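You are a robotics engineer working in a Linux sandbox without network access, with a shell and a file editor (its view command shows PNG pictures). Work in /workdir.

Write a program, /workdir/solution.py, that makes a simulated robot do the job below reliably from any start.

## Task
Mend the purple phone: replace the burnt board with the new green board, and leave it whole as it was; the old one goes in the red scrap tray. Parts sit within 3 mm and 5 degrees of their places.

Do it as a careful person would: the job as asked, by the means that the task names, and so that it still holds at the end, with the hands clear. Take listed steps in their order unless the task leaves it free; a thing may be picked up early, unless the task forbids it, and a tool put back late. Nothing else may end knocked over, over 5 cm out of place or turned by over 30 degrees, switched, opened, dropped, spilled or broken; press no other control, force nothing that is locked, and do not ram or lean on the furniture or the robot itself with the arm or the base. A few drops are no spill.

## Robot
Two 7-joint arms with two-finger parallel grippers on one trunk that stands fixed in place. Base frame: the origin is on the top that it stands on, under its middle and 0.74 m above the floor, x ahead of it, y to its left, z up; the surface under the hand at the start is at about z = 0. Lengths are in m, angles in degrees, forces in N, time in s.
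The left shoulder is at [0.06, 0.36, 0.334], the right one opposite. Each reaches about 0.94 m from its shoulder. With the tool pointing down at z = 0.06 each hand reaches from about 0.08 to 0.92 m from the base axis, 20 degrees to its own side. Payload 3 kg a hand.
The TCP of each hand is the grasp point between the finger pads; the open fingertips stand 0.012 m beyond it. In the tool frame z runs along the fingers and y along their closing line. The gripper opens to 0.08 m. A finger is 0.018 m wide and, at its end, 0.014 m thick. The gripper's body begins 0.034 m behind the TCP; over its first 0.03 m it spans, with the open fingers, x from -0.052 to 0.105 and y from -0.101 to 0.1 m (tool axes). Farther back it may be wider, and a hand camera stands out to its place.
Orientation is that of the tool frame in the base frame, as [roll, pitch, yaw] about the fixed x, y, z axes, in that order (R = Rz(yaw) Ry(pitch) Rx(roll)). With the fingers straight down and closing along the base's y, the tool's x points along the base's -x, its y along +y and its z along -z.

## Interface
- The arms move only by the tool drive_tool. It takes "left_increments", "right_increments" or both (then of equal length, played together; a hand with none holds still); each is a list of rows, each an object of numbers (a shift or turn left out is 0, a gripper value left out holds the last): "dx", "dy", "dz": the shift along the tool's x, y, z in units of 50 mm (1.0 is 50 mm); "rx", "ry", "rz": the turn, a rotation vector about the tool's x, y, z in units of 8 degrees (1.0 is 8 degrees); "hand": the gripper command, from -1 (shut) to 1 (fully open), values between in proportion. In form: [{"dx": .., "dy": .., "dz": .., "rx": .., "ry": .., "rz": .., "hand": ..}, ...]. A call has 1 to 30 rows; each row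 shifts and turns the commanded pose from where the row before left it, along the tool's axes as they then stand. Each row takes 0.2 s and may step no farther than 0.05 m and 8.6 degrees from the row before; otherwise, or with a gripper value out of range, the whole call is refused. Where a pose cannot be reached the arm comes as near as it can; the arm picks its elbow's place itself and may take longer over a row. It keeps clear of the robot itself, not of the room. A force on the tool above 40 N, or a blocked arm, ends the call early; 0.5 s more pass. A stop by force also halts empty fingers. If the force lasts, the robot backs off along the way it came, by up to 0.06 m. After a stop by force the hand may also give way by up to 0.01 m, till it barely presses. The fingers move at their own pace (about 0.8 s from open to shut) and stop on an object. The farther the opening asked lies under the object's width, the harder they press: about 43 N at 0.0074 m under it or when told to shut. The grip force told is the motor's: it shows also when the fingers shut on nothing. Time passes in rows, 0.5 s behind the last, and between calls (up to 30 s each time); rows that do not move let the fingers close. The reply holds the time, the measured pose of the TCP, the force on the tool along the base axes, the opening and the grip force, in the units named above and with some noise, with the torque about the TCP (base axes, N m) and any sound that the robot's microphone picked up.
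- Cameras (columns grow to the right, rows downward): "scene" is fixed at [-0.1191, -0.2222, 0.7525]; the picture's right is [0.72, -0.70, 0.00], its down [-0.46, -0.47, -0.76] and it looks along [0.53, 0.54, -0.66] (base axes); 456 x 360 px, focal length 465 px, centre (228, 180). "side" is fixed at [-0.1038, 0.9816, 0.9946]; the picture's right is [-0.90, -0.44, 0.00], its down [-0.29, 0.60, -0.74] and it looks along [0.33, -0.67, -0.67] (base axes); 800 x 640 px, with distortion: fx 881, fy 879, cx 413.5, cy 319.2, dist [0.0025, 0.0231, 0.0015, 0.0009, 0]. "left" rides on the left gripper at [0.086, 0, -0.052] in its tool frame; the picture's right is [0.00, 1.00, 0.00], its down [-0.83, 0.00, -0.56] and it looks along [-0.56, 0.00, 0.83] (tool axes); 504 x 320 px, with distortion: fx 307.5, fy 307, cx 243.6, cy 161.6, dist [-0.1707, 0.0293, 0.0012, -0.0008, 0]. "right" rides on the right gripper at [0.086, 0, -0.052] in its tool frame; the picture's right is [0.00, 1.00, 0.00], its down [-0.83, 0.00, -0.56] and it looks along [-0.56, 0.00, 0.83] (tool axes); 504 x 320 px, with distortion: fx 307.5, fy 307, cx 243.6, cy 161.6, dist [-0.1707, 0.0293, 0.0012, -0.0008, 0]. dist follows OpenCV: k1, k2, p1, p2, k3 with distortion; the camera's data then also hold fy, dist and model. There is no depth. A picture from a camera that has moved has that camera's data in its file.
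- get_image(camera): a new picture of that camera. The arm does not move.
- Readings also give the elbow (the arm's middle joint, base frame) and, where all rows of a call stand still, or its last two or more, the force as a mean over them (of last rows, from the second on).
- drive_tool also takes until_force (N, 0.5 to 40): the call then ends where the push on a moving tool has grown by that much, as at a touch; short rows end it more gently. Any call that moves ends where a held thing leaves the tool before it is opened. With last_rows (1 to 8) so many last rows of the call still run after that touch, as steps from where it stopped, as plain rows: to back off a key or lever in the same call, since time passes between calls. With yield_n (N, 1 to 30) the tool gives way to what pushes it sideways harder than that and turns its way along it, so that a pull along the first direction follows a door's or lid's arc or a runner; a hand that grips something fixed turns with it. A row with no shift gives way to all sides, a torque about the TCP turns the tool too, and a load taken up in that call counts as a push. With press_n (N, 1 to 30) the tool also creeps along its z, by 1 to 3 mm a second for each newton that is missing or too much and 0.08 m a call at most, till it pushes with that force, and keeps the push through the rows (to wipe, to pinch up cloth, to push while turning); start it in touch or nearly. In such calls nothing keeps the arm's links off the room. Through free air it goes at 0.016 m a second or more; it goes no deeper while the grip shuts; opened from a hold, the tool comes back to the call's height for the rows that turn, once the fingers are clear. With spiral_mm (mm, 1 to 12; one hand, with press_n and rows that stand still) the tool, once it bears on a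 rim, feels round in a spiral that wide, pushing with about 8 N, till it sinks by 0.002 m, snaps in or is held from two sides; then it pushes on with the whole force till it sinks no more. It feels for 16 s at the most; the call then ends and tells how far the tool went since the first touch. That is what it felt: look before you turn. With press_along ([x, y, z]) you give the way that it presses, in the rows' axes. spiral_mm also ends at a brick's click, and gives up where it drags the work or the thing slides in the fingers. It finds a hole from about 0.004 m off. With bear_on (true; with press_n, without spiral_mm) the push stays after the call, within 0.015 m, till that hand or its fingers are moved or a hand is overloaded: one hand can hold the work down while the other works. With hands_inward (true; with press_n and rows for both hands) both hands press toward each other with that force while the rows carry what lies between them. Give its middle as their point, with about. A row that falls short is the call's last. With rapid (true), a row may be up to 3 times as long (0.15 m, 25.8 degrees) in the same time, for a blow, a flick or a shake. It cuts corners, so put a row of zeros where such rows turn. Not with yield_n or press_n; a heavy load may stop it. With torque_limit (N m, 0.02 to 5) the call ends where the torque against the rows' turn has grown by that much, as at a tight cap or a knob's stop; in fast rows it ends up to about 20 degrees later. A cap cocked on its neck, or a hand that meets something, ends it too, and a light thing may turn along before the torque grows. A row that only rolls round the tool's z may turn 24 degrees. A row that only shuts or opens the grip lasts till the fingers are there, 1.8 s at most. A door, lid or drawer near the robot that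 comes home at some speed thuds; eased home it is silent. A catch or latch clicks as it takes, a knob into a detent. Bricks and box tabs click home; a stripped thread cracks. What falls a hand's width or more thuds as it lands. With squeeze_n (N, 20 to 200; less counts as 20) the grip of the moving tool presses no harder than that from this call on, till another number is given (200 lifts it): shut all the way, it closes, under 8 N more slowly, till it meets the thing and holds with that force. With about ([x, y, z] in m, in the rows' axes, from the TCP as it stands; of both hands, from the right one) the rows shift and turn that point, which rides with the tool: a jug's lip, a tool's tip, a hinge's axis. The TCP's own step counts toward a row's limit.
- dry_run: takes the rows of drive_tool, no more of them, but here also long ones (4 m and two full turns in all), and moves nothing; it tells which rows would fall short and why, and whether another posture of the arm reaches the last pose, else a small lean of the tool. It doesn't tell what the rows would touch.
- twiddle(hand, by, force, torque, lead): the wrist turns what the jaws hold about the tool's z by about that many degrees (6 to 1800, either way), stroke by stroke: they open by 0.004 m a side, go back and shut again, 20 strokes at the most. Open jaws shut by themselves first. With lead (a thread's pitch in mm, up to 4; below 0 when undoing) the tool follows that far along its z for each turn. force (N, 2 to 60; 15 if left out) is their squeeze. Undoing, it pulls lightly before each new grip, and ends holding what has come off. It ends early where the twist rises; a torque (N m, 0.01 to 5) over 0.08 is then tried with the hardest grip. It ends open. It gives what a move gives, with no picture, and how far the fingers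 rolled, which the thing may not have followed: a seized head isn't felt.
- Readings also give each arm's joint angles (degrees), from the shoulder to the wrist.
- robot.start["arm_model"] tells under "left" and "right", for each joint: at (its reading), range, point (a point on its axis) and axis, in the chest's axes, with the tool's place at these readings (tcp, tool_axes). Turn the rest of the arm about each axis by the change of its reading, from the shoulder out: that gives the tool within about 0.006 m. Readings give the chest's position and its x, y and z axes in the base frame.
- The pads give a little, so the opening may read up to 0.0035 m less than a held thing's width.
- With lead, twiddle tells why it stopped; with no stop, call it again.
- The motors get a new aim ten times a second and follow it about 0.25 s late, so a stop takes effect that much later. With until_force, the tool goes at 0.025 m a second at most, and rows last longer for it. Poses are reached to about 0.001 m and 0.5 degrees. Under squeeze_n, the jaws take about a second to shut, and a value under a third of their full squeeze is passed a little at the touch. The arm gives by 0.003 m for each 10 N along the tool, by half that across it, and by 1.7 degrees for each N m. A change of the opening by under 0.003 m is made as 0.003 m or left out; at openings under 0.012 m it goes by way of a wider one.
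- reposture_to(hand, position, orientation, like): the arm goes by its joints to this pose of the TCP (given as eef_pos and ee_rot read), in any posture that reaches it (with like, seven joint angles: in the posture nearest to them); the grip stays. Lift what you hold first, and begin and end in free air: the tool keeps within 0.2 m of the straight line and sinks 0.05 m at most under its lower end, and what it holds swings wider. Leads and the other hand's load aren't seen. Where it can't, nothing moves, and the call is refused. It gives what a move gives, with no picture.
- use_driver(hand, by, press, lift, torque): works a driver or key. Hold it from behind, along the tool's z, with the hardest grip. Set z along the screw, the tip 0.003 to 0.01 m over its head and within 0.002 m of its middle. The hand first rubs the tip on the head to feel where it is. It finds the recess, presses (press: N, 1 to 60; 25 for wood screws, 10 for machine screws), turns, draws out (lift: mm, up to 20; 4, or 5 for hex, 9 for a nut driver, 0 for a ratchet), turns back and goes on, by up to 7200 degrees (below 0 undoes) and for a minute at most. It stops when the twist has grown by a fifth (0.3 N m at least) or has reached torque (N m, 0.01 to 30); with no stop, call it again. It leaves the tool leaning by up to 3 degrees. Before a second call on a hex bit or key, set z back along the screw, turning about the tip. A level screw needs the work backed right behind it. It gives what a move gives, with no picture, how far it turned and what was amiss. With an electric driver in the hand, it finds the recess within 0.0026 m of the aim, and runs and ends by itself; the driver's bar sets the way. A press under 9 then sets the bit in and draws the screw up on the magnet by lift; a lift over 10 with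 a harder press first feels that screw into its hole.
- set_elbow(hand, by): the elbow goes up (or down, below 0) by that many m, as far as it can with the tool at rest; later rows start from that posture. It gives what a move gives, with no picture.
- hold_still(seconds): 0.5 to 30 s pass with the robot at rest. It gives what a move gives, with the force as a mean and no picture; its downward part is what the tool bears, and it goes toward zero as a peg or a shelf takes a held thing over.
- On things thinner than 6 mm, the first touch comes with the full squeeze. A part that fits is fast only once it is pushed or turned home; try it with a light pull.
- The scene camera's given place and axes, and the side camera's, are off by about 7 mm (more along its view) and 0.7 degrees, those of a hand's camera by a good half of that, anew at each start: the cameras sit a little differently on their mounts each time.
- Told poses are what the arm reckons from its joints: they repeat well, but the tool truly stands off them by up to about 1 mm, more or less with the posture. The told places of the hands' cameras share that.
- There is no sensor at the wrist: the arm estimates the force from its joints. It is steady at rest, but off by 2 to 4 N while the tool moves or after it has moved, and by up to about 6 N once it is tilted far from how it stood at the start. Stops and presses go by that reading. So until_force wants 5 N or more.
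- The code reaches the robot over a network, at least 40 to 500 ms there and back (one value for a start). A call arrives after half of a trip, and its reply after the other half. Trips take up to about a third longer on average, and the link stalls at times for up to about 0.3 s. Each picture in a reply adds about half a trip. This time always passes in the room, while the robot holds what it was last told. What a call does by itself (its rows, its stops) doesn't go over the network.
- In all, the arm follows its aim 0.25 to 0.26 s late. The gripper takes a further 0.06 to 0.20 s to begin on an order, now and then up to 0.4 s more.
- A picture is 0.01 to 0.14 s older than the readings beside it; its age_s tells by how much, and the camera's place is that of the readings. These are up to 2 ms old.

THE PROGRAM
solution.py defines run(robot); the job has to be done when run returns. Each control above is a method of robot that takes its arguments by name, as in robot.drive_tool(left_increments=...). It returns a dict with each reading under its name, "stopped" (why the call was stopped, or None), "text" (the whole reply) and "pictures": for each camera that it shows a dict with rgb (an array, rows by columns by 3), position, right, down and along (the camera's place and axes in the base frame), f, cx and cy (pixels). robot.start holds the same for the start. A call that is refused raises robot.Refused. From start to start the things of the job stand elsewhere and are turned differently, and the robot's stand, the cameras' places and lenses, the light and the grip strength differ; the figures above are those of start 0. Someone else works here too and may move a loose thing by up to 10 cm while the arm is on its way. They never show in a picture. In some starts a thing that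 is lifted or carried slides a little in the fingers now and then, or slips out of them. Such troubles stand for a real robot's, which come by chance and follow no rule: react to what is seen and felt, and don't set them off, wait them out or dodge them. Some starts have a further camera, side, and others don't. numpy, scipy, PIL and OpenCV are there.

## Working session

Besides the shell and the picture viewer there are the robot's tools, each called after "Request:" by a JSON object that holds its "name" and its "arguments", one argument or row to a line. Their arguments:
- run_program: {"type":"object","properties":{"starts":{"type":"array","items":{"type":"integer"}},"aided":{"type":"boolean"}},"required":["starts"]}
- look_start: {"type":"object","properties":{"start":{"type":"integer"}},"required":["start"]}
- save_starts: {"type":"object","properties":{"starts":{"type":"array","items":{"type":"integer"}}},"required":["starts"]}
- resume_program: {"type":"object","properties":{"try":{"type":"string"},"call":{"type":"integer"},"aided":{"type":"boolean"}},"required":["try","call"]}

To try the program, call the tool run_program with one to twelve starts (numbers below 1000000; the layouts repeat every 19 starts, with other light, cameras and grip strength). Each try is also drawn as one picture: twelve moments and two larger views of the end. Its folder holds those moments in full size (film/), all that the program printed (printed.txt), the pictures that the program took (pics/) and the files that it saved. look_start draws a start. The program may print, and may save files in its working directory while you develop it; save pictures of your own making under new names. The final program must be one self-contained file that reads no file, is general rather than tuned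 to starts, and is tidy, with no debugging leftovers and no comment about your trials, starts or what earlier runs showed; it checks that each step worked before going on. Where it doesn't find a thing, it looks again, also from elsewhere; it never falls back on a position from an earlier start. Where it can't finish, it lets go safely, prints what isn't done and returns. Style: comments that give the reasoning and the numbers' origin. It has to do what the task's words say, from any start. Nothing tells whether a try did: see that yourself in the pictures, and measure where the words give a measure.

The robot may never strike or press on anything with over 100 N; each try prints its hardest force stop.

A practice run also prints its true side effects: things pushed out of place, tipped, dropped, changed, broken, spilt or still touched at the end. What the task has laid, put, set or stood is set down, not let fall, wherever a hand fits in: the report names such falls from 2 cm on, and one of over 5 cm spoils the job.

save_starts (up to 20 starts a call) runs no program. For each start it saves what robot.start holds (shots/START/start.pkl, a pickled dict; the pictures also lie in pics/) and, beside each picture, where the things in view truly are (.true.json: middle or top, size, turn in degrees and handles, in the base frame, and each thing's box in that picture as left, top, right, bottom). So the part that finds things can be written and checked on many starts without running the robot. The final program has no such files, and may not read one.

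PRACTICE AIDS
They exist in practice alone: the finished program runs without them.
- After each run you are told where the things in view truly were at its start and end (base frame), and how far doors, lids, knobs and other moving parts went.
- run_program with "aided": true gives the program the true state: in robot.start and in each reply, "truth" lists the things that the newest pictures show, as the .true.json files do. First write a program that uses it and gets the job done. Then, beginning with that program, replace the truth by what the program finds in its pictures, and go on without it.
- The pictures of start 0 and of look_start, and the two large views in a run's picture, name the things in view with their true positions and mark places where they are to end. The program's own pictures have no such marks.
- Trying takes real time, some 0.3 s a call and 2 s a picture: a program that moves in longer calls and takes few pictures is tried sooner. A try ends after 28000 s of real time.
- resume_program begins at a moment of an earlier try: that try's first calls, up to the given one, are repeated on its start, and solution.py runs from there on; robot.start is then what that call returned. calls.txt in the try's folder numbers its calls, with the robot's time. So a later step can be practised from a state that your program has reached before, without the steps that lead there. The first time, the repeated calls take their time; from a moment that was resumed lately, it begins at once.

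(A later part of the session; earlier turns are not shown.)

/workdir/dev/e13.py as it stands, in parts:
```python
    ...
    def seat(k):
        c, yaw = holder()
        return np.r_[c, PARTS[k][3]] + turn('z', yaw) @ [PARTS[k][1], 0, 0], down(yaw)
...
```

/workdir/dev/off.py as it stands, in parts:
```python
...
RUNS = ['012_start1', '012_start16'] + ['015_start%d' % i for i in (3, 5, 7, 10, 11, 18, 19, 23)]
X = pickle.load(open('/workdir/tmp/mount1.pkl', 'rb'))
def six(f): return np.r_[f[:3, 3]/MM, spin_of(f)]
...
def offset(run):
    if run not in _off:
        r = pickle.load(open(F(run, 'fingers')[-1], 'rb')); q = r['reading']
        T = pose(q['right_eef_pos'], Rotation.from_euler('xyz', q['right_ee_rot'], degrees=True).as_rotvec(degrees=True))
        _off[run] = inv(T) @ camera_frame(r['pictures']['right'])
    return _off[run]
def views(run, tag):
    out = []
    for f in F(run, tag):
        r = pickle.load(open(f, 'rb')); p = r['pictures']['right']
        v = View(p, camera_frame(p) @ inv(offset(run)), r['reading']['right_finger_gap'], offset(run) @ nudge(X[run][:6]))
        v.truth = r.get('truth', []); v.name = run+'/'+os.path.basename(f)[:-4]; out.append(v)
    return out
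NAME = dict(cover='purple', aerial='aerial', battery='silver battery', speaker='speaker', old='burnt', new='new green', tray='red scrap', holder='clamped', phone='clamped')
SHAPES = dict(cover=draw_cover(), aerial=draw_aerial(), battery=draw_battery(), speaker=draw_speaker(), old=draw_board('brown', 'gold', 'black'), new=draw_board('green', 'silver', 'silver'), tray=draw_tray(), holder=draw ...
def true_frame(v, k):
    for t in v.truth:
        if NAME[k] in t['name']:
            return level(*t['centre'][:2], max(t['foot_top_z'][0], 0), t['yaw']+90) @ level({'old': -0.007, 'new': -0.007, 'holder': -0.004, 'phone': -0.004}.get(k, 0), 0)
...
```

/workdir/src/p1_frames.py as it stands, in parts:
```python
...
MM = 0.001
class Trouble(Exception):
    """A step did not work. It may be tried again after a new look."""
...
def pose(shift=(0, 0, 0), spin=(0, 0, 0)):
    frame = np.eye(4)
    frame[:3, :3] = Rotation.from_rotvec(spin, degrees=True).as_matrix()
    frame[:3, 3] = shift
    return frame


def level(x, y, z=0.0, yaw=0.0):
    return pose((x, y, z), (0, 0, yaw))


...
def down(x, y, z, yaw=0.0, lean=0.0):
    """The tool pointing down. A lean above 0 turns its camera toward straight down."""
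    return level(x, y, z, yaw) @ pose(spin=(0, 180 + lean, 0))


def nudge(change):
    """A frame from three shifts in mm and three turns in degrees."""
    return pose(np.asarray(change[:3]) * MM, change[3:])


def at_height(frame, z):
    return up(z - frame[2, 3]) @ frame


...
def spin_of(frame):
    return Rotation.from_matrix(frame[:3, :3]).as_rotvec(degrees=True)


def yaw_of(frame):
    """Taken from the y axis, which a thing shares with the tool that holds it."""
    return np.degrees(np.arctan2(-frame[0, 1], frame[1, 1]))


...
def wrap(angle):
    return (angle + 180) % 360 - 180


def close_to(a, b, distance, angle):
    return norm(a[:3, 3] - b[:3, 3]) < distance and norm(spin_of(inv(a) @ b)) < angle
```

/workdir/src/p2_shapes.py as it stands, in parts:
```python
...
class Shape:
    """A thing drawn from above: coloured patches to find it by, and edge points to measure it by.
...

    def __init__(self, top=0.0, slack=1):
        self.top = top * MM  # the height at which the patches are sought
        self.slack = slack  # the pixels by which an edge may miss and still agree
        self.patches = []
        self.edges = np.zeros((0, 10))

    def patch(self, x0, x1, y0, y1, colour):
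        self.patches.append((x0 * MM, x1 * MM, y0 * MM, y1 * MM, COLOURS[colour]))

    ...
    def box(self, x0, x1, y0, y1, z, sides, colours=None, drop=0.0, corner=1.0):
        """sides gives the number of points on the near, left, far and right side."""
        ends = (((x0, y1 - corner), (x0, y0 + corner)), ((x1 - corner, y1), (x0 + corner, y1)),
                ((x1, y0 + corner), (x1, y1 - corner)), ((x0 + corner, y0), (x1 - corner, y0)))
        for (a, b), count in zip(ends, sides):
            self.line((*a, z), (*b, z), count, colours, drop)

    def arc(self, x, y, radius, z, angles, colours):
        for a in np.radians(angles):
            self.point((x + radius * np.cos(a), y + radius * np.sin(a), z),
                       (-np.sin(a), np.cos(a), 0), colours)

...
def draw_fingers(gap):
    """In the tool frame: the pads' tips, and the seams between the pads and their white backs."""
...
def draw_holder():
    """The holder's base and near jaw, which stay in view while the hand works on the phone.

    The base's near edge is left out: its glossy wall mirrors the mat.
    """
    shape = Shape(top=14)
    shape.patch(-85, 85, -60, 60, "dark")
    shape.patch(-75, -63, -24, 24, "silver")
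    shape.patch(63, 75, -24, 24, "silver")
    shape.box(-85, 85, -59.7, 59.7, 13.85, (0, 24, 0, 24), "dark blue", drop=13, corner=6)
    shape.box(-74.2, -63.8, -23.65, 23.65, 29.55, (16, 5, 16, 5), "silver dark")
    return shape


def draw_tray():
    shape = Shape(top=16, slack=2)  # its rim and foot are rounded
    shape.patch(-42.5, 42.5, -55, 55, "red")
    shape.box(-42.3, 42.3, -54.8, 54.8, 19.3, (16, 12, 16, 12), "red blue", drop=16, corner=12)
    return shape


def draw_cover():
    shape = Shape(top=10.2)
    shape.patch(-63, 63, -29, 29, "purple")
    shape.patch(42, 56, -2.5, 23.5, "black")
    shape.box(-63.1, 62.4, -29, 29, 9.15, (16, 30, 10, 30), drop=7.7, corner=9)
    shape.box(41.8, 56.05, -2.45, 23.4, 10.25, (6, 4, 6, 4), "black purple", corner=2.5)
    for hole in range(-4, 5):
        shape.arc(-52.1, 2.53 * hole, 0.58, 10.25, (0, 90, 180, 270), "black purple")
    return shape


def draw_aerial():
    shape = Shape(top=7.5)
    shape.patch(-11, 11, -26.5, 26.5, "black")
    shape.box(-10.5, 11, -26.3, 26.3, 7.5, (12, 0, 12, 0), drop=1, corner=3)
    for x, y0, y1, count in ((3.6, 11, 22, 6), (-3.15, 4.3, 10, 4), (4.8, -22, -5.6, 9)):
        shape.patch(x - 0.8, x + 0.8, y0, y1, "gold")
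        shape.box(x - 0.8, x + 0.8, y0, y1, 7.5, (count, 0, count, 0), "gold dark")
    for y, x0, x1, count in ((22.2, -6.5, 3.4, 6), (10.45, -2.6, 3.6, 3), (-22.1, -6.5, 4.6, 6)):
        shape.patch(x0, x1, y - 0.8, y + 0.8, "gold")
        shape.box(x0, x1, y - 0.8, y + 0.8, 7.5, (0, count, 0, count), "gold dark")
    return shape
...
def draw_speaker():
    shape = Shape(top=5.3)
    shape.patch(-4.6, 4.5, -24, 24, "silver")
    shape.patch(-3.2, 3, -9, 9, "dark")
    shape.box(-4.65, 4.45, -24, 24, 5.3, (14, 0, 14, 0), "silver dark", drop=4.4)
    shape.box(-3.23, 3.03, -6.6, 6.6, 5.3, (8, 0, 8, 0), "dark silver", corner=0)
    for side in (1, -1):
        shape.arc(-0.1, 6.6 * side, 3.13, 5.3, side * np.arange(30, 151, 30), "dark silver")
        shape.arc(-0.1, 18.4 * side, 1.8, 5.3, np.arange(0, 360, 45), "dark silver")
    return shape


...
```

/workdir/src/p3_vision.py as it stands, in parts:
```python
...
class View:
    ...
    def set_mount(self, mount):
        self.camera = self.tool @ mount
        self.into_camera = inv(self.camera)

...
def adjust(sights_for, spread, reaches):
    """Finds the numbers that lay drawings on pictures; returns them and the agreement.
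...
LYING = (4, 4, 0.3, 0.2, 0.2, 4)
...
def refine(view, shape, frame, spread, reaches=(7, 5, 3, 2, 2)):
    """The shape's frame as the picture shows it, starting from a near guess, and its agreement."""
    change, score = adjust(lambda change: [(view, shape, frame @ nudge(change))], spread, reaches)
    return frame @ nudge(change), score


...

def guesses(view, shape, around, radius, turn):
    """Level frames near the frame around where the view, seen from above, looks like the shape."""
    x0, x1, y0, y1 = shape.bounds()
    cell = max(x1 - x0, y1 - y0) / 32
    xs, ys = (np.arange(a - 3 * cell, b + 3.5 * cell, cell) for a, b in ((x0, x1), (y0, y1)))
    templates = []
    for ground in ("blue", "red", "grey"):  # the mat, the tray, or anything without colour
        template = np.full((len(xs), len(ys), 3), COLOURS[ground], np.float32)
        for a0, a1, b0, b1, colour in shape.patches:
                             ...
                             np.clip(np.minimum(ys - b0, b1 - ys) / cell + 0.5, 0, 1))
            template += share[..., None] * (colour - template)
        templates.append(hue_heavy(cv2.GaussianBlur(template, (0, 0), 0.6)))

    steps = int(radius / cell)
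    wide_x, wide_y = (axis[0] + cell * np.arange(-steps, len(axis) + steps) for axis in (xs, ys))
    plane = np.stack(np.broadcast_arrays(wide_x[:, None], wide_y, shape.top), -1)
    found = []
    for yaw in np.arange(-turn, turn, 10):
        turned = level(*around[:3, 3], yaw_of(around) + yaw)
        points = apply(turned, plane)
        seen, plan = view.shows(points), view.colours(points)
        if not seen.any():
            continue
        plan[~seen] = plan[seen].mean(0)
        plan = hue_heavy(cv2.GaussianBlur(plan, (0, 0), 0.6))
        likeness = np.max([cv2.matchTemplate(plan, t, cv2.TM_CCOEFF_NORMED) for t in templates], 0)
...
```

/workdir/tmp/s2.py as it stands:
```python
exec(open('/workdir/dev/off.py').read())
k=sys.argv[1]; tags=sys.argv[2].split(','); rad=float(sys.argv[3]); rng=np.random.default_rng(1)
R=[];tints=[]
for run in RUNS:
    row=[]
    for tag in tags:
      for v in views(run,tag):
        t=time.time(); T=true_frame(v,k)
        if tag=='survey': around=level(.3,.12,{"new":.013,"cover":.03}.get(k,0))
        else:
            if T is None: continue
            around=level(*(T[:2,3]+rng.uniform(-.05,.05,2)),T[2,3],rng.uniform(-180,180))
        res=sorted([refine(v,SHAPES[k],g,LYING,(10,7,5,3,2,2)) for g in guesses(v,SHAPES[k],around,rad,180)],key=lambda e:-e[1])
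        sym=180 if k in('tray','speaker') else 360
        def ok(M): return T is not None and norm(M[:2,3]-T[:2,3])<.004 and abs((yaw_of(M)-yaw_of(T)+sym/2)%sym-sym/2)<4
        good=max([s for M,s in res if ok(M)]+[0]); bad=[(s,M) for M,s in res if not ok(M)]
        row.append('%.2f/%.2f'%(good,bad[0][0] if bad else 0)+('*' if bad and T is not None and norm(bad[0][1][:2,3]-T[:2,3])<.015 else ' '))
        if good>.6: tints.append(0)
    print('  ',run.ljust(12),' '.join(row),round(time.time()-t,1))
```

View /workdir/tmp/a.png

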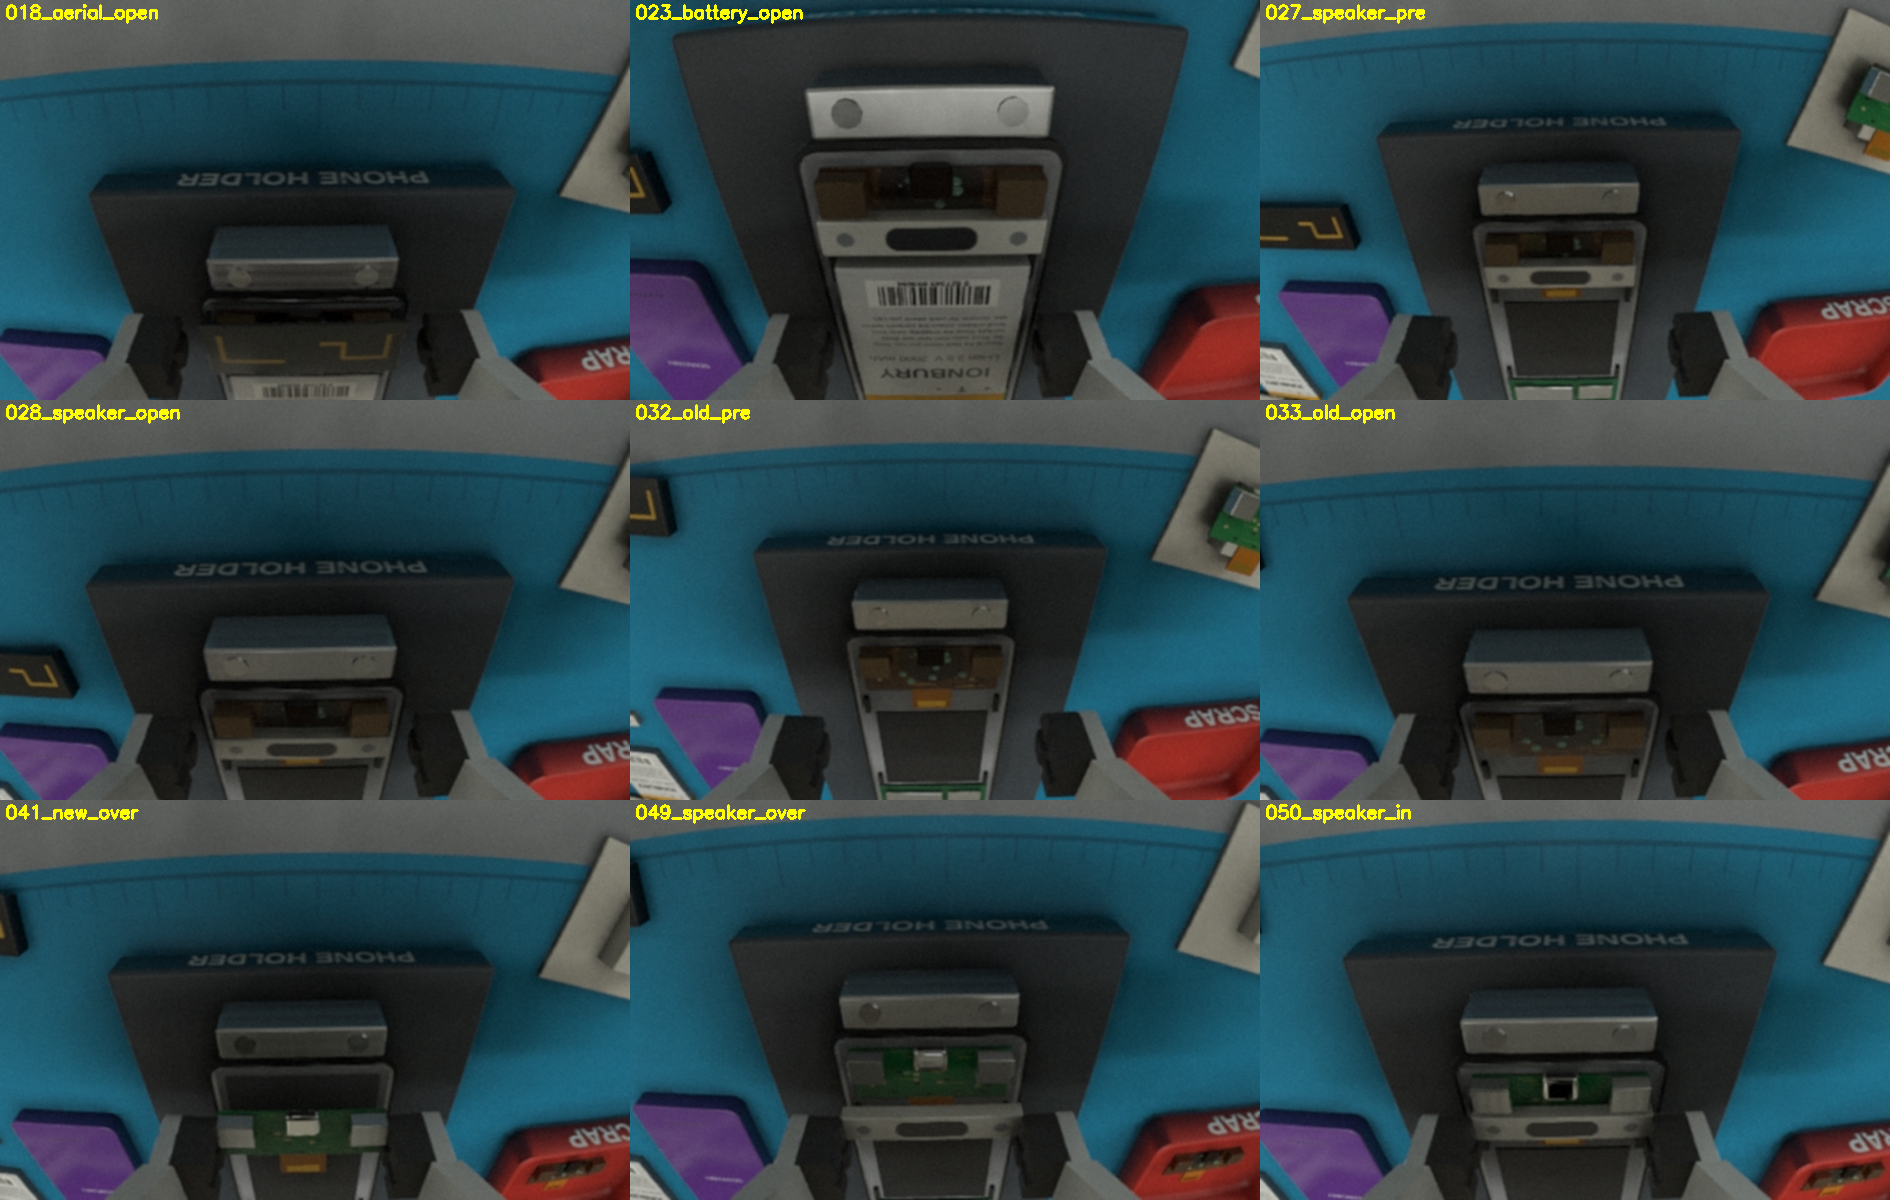

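```bash
cd /workdir; df -h . | tail -1; ls runs/015_start3/pics | head -5; cat runs/015_start3/pics/$(ls runs/015_start3/pics | grep json | head -1); python - <<'EOF'
import re
s=open('src/p2_shapes.py').read()
s=s.replace('''def draw_cover():
    shape = Shape(top=10.2)
    shape.patch(-63, 63, -29, 29, "purple")
    shape.patch(42, 56, -2.5, 23.5, "black")
    shape.box(-63.1, 62.4, -29, 29, 9.15, (16, 30, 10, 30), drop=7.7, corner=9)
    shape.box(41.8, 56.05, -2.45, 23.4, 10.25, (6, 4, 6, 4), "black purple", corner=2.5)
    for hole in range(-4, 5):
        shape.arc(-52.1, 2.53 * hole, 0.58, 10.25, (0, 90, 180, 270), "black purple")
    return shape
''','''def draw_cover():
    """Its ends are left out, as they mirror their surroundings: lens and grille stand in for them."""
    shape = Shape(top=10.2, fair=0.75)  # its long sides alone would agree by 0.62
    shape.patch(-63, 63, -29, 29, "purple")
    shape.patch(42, 56, -2.5, 23.5, "black")
    shape.box(-63, 63, -29, 29, 9.15, (0, 30, 0, 30), drop=7.7, corner=9)
    shape.box(41.8, 56.05, -2.45, 23.4, 10.25, (6, 4, 6, 4), "black purple", corner=2.5)
    for hole in range(-4, 5):
        shape.arc(-52.1, 2.53 * hole, 0.58, 10.25, (0, 90, 180, 270), "black purple")
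    return shape


def draw_phone():
    """The whole phone in its holder, where the cover's underside lies 30 mm up."""
    shape, cover = draw_holder(), draw_cover()
    cover.edges[:, 2] += 30 * MM
    shape.top, shape.turn = 30 * MM, 180
    shape.patches += cover.patches
    shape.edges = np.vstack([shape.edges, cover.edges])
    return shape
''')
s=s.replace('''    def __init__(self, top=0.0, slack=1):
        self.top = top * MM  # the height at which the patches are sought
        self.slack = slack  # the pixels by which an edge may miss and still agree
''','''    def __init__(self, top=0.0, slack=1, fair=0.6, turn=180):
        self.top = top * MM  # the height at which the patches are sought
        self.slack = slack  # the pixels by which an edge may miss and still agree
        self.fair = fair  # the share of edges that must agree where the thing is expected
        self.turn = turn  # how far it is sought turned either way: 90 if both ends look alike
''')
s=s.replace('shape = Shape(top=14)','shape = Shape(top=14, turn=90)')
s=s.replace('shape = Shape(top=16, slack=2)  # its rim and foot are rounded','shape = Shape(top=16, slack=2, fair=0.5, turn=90)  # rounded, and partly behind a held board')
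s=s.replace('shape = Shape(top=5.3)','shape = Shape(top=5.3, turn=90)')
open('src/p2_shapes.py','w').write(s)
s=open('src/p3_vision.py').read()
s=s.replace('def guesses(view, shape, around, radius, turn):','def guesses(view, shape, around, radius):').replace('np.arange(-turn, turn, 10)','np.arange(-shape.turn, shape.turn, 10)')
open('src/p3_vision.py','w').write(s)
s=open('dev/off.py').read()
s=s.replace("holder=draw_holder())","holder=draw_holder(), phone=draw_phone())")
open('dev/off.py','w').write(s)
s=open('tmp/s2.py').read()
s=s.replace(",rad,180)",",rad)")
open('tmp/s2.py','w').write(s)
EOF
export OMP_NUM_THREADS=1; python tmp/s2.py phone survey 0.25 & python tmp/s2.py holder new_find,speaker_find,battery_find,old_pre,speaker_pre 0.12 > tmp/o1.txt; wait; cat tmp/o1.txt
```

```text
/dev/vda        252G  2.4G   79G   3% /
000_left.json
000_left.png
000_right.json
000_right.png
000_scene.json
{"position": [0.4106, 0.454, 0.3637], "right": [0.0002, 1.0, -0.0002], "down": [0.8284, -0.0001, 0.5602], "along": [0.5602, -0.0002, -0.8284], "f": 307.5, "cx": 243.6, "cy": 161.6, "fy": 307.0, "dist": [-0.1707, 0.0293, 0.0012, -0.0008, 0], "model": "radial", "age_s": 0.088}   012_start1   0.83/0.72* 0.77/0.60* 0.76/0.61* 0.6
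   012_start16  0.77/0.76* 0.83/0.64* 0.84/0.65* 0.6
   015_start3   0.82/0.68* 0.83/0.55* 0.80/0.61* 0.6
   015_start5   0.79/0.65* 0.84/0.65* 0.80/0.57* 0.6
   015_start7   0.82/0.72* 0.81/0.61* 0.83/0.60* 0.6
   015_start10  0.85/0.67* 0.81/0.65* 0.80/0.58* 0.6
   015_start11  0.78/0.62* 0.83/0.65* 0.76/0.57* 0.6
   015_start18  0.81/0.57* 0.87/0.56* 0.89/0.61* 0.6
   015_start19  0.92/0.62* 0.95/0.71* 0.89/0.66* 0.6
   015_start23  0.90/0.75* 0.83/0.63* 0.78/0.58* 0.6
   012_start1   0.00/0.29* 0.00/0.29  0.00/0.40  0.00/0.64* 0.00/0.65* 0.2
   012_start16  0.00/0.11  0.00/0.38  0.00/0.43  0.00/0.71  0.00/0.58* 0.2
   015_start3   0.00/0.47* 0.00/0.18  0.00/0.53  0.00/0.58* 0.00/0.67  0.2
   015_start5   0.00/0.20  0.00/0.35  0.00/0.47  0.00/0.60* 0.97/0.27  0.2
   015_start7   0.00/0.40* 0.00/0.56  0.00/0.28  0.00/0.68  0.74/0.23  0.2
   015_start10  0.00/0.27  0.00/0.28  0.00/0.33  0.00/0.62* 0.00/0.59* 0.2
   015_start11  0.00/0.08  0.00/0.27  0.00/0.53  0.00/0.64* 0.00/0.60* 0.2
   015_start18  0.00/0.29  0.00/0.27  0.00/0.36  0.00/0.68* 0.89/0.24  0.2
   015_start19  0.00/0.56* 0.00/0.20  0.00/0.40  0.00/0.66* 0.00/0.67* 0.2
   015_start23  0.00/0.58* 0.00/0.67* 0.2
```

```bash
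cd /workdir; cat > src/p4_hand.py <<'EOF'

# ------------------------------------------------------------------------------------------ hand

# The wrist reaches from yaw -90 to beyond 270. Wide turns are made at this place, where the
# hand's corners, 0.15 m out, clear both arms' bases.
LEAST_YAW = -90
TURNING_PLACE = (0.32, 0.0)


def rows_between(start, goal, count):
    """Equal rows for drive_tool, whose units are 0.05 m and 8 degrees."""
    shift, spin = (goal - start)[:3, 3] / count, spin_of(inv(start) @ goal) / count
    rows = []
    for done in range(count):
        axes = (start @ pose(spin=spin * done))[:3, :3]
        numbers = np.r_[axes.T @ shift / 0.05, spin / 8].tolist()
        rows.append(dict(zip(("dx", "dy", "dz", "rx", "ry", "rz"), numbers)))
    return rows


class Hand:
    """One arm, with its latest readings. aim is the pose from which its next rows start."""

    def __init__(self, robot, side):
        self.robot, self.side = robot, side
        self.yaw = 0.0  # counted on beyond 180 degrees
        self.held_gap = 0.0  # the opening on what it holds, or 0
        self.open_catches = 0  # the catches heard to pop, less those heard to snap
        self.read(robot.start)
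        self.aim = self.tool

    def read(self, reply):
        turn = Rotation.from_euler("xyz", reply[self.side + "_ee_rot"], degrees=True)
        self.tool = pose(reply[self.side + "_eef_pos"], turn.as_rotvec(degrees=True))
        self.yaw += wrap(yaw_of(self.tool) - self.yaw)
        self.force = np.array(reply[self.side + "_force"])
        self.gap = reply[self.side + "_finger_gap"]

    def call(self, control, **arguments):
        """Every call goes through here, since a sound may be told in any reply."""
        reply = getattr(self.robot, control)(**arguments)
        heard = " ".join(re.findall("heard:.*", reply["text"]))
        self.open_catches += heard.count("pop") - heard.count("snap")
        if self.side + "_eef_pos" in reply:
            self.read(reply)
        return reply

    def drive(self, rows, **options):
        """Plays rows. Returns whether a touch that until_force asked for ended them."""
        stopped = self.call("drive_tool", **{self.side + "_increments": rows}, **options)["stopped"]
        if stopped:
            self.aim = self.tool
        if self.gap < self.held_gap - 0.005:
            self.aim, self.held_gap = self.tool, 0.0
            raise Trouble("it left the fingers")
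        if stopped and "as was asked" not in stopped:
            raise Trouble(stopped)
        return bool(stopped)

    def move(self, goal, step=0.03, trust=0.5, **options):
        """Goes straight to goal. Returns whether a touch ended the move.

        The share trust of the miss is made up for in the next move. Under load it must be 0, as
        the miss is then the arm's give.
        """
        for _ in range(2):  # the arm may need a second go while it shifts its elbow
            rows = max(norm((goal - self.aim)[:3, 3]) / step, norm(spin_of(inv(self.aim) @ goal)) / 7)
            if self.drive(rows_between(self.aim, goal, int(np.clip(np.ceil(rows), 1, 30))), **options):
                return True
            if not trust or close_to(self.tool, goal, 0.003, 3):
                miss = inv(goal) @ self.tool
                self.aim = goal @ pose(trust * miss[:3, 3], trust * spin_of(miss))
                return False
            self.aim = self.tool
        raise Trouble("the arm fell short")

    def way_to(self, goal):
        """The poses on the way to goal: up, round by the side that the wrist allows, across, down."""
        height = max(self.aim[2, 3], goal[2, 3])
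        turn = (yaw_of(goal) - LEAST_YAW) % 360 + LEAST_YAW - self.yaw
        way = [self.aim, at_height(self.aim, height)]
        if abs(turn) > 100:
            way += [down(*TURNING_PLACE, height, self.yaw + turn * third / 3) for third in range(4)]
        way.append(at_height(goal, height))
        return [b for a, b in zip(way, way[1:]) if not close_to(a, b, 0.003, 1)
                and not close_to(b, goal, 0.003, 1)] + [goal]

    def travel(self, goal):
        for place in self.way_to(goal):
            self.move(place)

    def reaches(self, *goals):
        """Whether it could travel to the first of these poses and go on through the others."""
        way = [self.aim] + self.way_to(goals[0]) + list(goals[1:])
        rows = [rows_between(a, b, 1)[0] for a, b in zip(way, way[1:])]
        return "fall short" not in self.call("dry_run", **{self.side + "_increments": rows})["text"]

    def grip(self, gap, **options):
        self.held_gap = 0.0
        self.drive([{"hand": min(gap / 0.04 - 1, 1.0)}], **options)

    def rise(self, height):
        """Straight up to that height, if it is lower."""
        if self.tool[2, 3] < height - 0.001:
            self.move(at_height(self.aim, height), step=0.01, trust=0)

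    def press(self, limit):
        """From a touch, pushes down till a catch is heard or the push has grown by limit N.

        The arm gives 0.3 mm a newton along the tool, so a step of 1.2 mm adds 4 N. Across it
        gives half that; following that give lets the part slide into its seat. Afterwards the
        push is eased but not lifted: the fingers would pull the part out again.
        """
        rest, catches, floor = self.force, self.open_catches, self.tool[2, 3] - 0.006
        for _ in range(20):
            load = self.force - rest
            if self.open_catches < catches or load[2] > limit or self.tool[2, 3] < floor:
                break
            self.move(level(*(load[:2] * 0.15 * MM), -1.2 * MM) @ self.aim, trust=0)
        for _ in range(5):
            load = self.force - rest
            if load[2] < 3:
                break
            self.move(level(*(load[:2] * 0.12 * MM), (load[2] - 1) * 0.3 * MM) @ self.aim,
                      step=0.002, trust=0)
EOF
cat >> src/p3_vision.py <<'EOF'


SURE = 0.8  # an agreement that no wrong fit reaches


def track(view, shape, frame, spread):
    """As refine, but it also starts from up to 6 mm along x, where few edges give it a hold."""
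    best = refine(view, shape, frame, spread)
    for shift in (-3, 3, -6, 6):
        if best[1] < SURE:
            best = max(best, refine(view, shape, frame @ level(shift * MM, 0), spread), key=score_of)
    return best


def score_of(fit):
    return fit[1]


def mount_from_fingers(views, told):
    """The camera's place on the hand, roughly, from where it sees the fingers.

    It may sit some mm off its told place, most along its view, so the fit has several starts.
    """
    fingers = [draw_fingers(view.gap) for view in views]
    best = told, 0.0
    for across, along in itertools.product((0, -6, 6), (0, -10, 10, -20, 20)):
        start = told @ level(0, across * MM, along * MM)

        def sights(change):
            for view in views:
                view.set_mount(start @ nudge(change))
            return [(view, shape, view.tool) for view, shape in zip(views, fingers)]

        if best[1] < 0.95:
            change, score = adjust(sights, (5, 5, 10, 0.1, 0.1, 0.4), (20, 14, 10, 6, 4, 2))
            best = max(best, (start @ nudge(change), score), key=score_of)
    return best[0]


def mount_from_phone(views, mount, phone, frame):
    """The camera's place and the phone's frame, finely: one pair that fits all the views."""
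    fingers = [draw_fingers(view.gap) for view in views]

    def changed(numbers):
        return mount @ nudge(numbers[:6]), frame @ nudge((*numbers[6:9], 0, 0, numbers[9]))

    def sights(numbers):
        new_mount, new_frame = changed(numbers)
        for view in views:
            view.set_mount(new_mount)
        return ([(view, shape, view.tool) for view, shape in zip(views, fingers)]
                + [(view, phone, new_frame) for view in views])

    numbers, score = adjust(sights, (3, 3, 3, 0.6, 0.6, 0.6, 4, 4, 3, 2), (10, 7, 5, 3, 2, 2, 2))
    return *changed(numbers), score
EOF
sed -i 's/^import re$/import itertools\nimport re/' src/p1_frames.py
cat > tmp/s5.py <<'EOF'
exec(open('/workdir/dev/off.py').read())
for run in RUNS:
    t=time.time(); vs=views(run,'survey'); true=offset(run)@nudge(X[run][:6])
    m=mount_from_fingers(vs,offset(run))
    for v in vs: v.set_mount(m)
    P=SHAPES['phone']
    f,s=max([refine(v,P,g,LYING,(10,7,5,3,2,2)) for v in vs[:1] for g in guesses(v,P,level(.3,.12),.25)],key=score_of)
    cs=views(run,'calib')
    for v in cs: v.set_mount(m)
    f2,s2=track(cs[-1],P,f,(4,4,2,.2,.2,3))
    m3,f3,s3=mount_from_phone(cs,m,P,f2)
    m4,f4,s4=mount_from_phone(cs,m,P,f)
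    T=true_frame(cs[-1],'phone')
    print(run.ljust(12),'%.2f'%s,six(inv(T)@f)[[0,1,2,5]],'%.2f'%s2,six(inv(T)@f2)[[0,1,2,5]],'%.2f'%s3,six(inv(T)@f3)[[0,1,2,5]],six(inv(true)@m3),'%.2f'%s4,round(time.time()-t,1))
EOF
OMP_NUM_THREADS=1 python tmp/s5.py
```

```text
012_start1   0.84 [-0.1   0.37  0.02  0.06] 1.00 [ 0.94 -0.2  -0.34  0.09] 0.94 [ 1.12 -0.01 -0.11  0.2 ] [-0.25 -0.69  0.54 -0.24  0.05 -0.1 ] 0.94 0.9
012_start16  0.78 [-0.27 -0.32  0.07 -0.11] 1.00 [ 1.05 -0.14  0.2  -0.12] 0.94 [ 1.26 -0.4  -0.2  -0.01] [-0.02 -0.6   0.31 -0.25  0.06 -0.07] 0.94 0.9
015_start3   0.82 [-0.46  0.32  0.04 -0.03] 0.99 [ 0.7   0.58 -0.24 -0.22] 0.91 [ 1.08  0.36 -0.08 -0.27] [ 0.69 -0.67  0.35 -0.21 -0.23  0.42] 0.91 1.3
015_start5   0.79 [ 1.8  -0.44 -0.   -0.27] 1.00 [ 1.01 -0.19  0.02 -0.2 ] 0.93 [-0.28 -0.47  0.65 -0.1 ] [ 0.03 -0.17 -0.29 -0.12 -0.03  0.12] 0.93 0.8
015_start7   0.80 [-2.38  0.85 -0.    0.26] 0.99 [ 0.29 -0.28 -0.69  0.23] 0.90 [-0.29 -0.69  0.43  0.15] [-0.53  0.1  -0.41  0.03  0.19 -0.01] 0.90 0.8
015_start10  0.85 [-1.71 -2.2   0.02 -0.33] 1.00 [ 0.17 -1.06 -0.79 -0.45] 0.92 [-0.25 -0.3  -0.14 -0.39] [ 1.04  0.19  0.5   0.05 -0.49  0.31] 0.92 0.9
015_start11  0.77 [ 1.32  1.14 -0.03 -0.16] 1.00 [ 1.36  0.33 -0.32  0.02] 0.89 [-0.35  0.42  0.62  0.18] [-0.51  0.03 -0.35 -0.02  0.09  0.16] 0.91 1.1
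015_start18  0.81 [-0.94 -0.75 -0.01 -0.2 ] 0.99 [ 0.41 -0.55 -0.96 -0.22] 0.94 [ 0.73 -0.45 -0.91  0.1 ] [ 0.14 -0.89  0.97 -0.12 -0.02 -0.05] 0.94 0.9
015_start19  0.91 [1.53 0.18 0.02 0.18] 0.98 [1.   0.28 0.2  0.23] 0.95 [ 0.45 -0.06 -0.02  0.18] [ 0.39 -0.16  0.34 -0.08 -0.1   0.07] 0.95 0.9
015_start23  0.87 [ 1.76 -1.54  0.01 -0.22] 1.00 [ 1.13 -0.91 -0.3  -0.3 ] 0.91 [-0.57  0.59  0.68 -0.03] [ 0.56 -0.58 -0.34 -0.29 -0.15  0.04] 0.90 0.9
```

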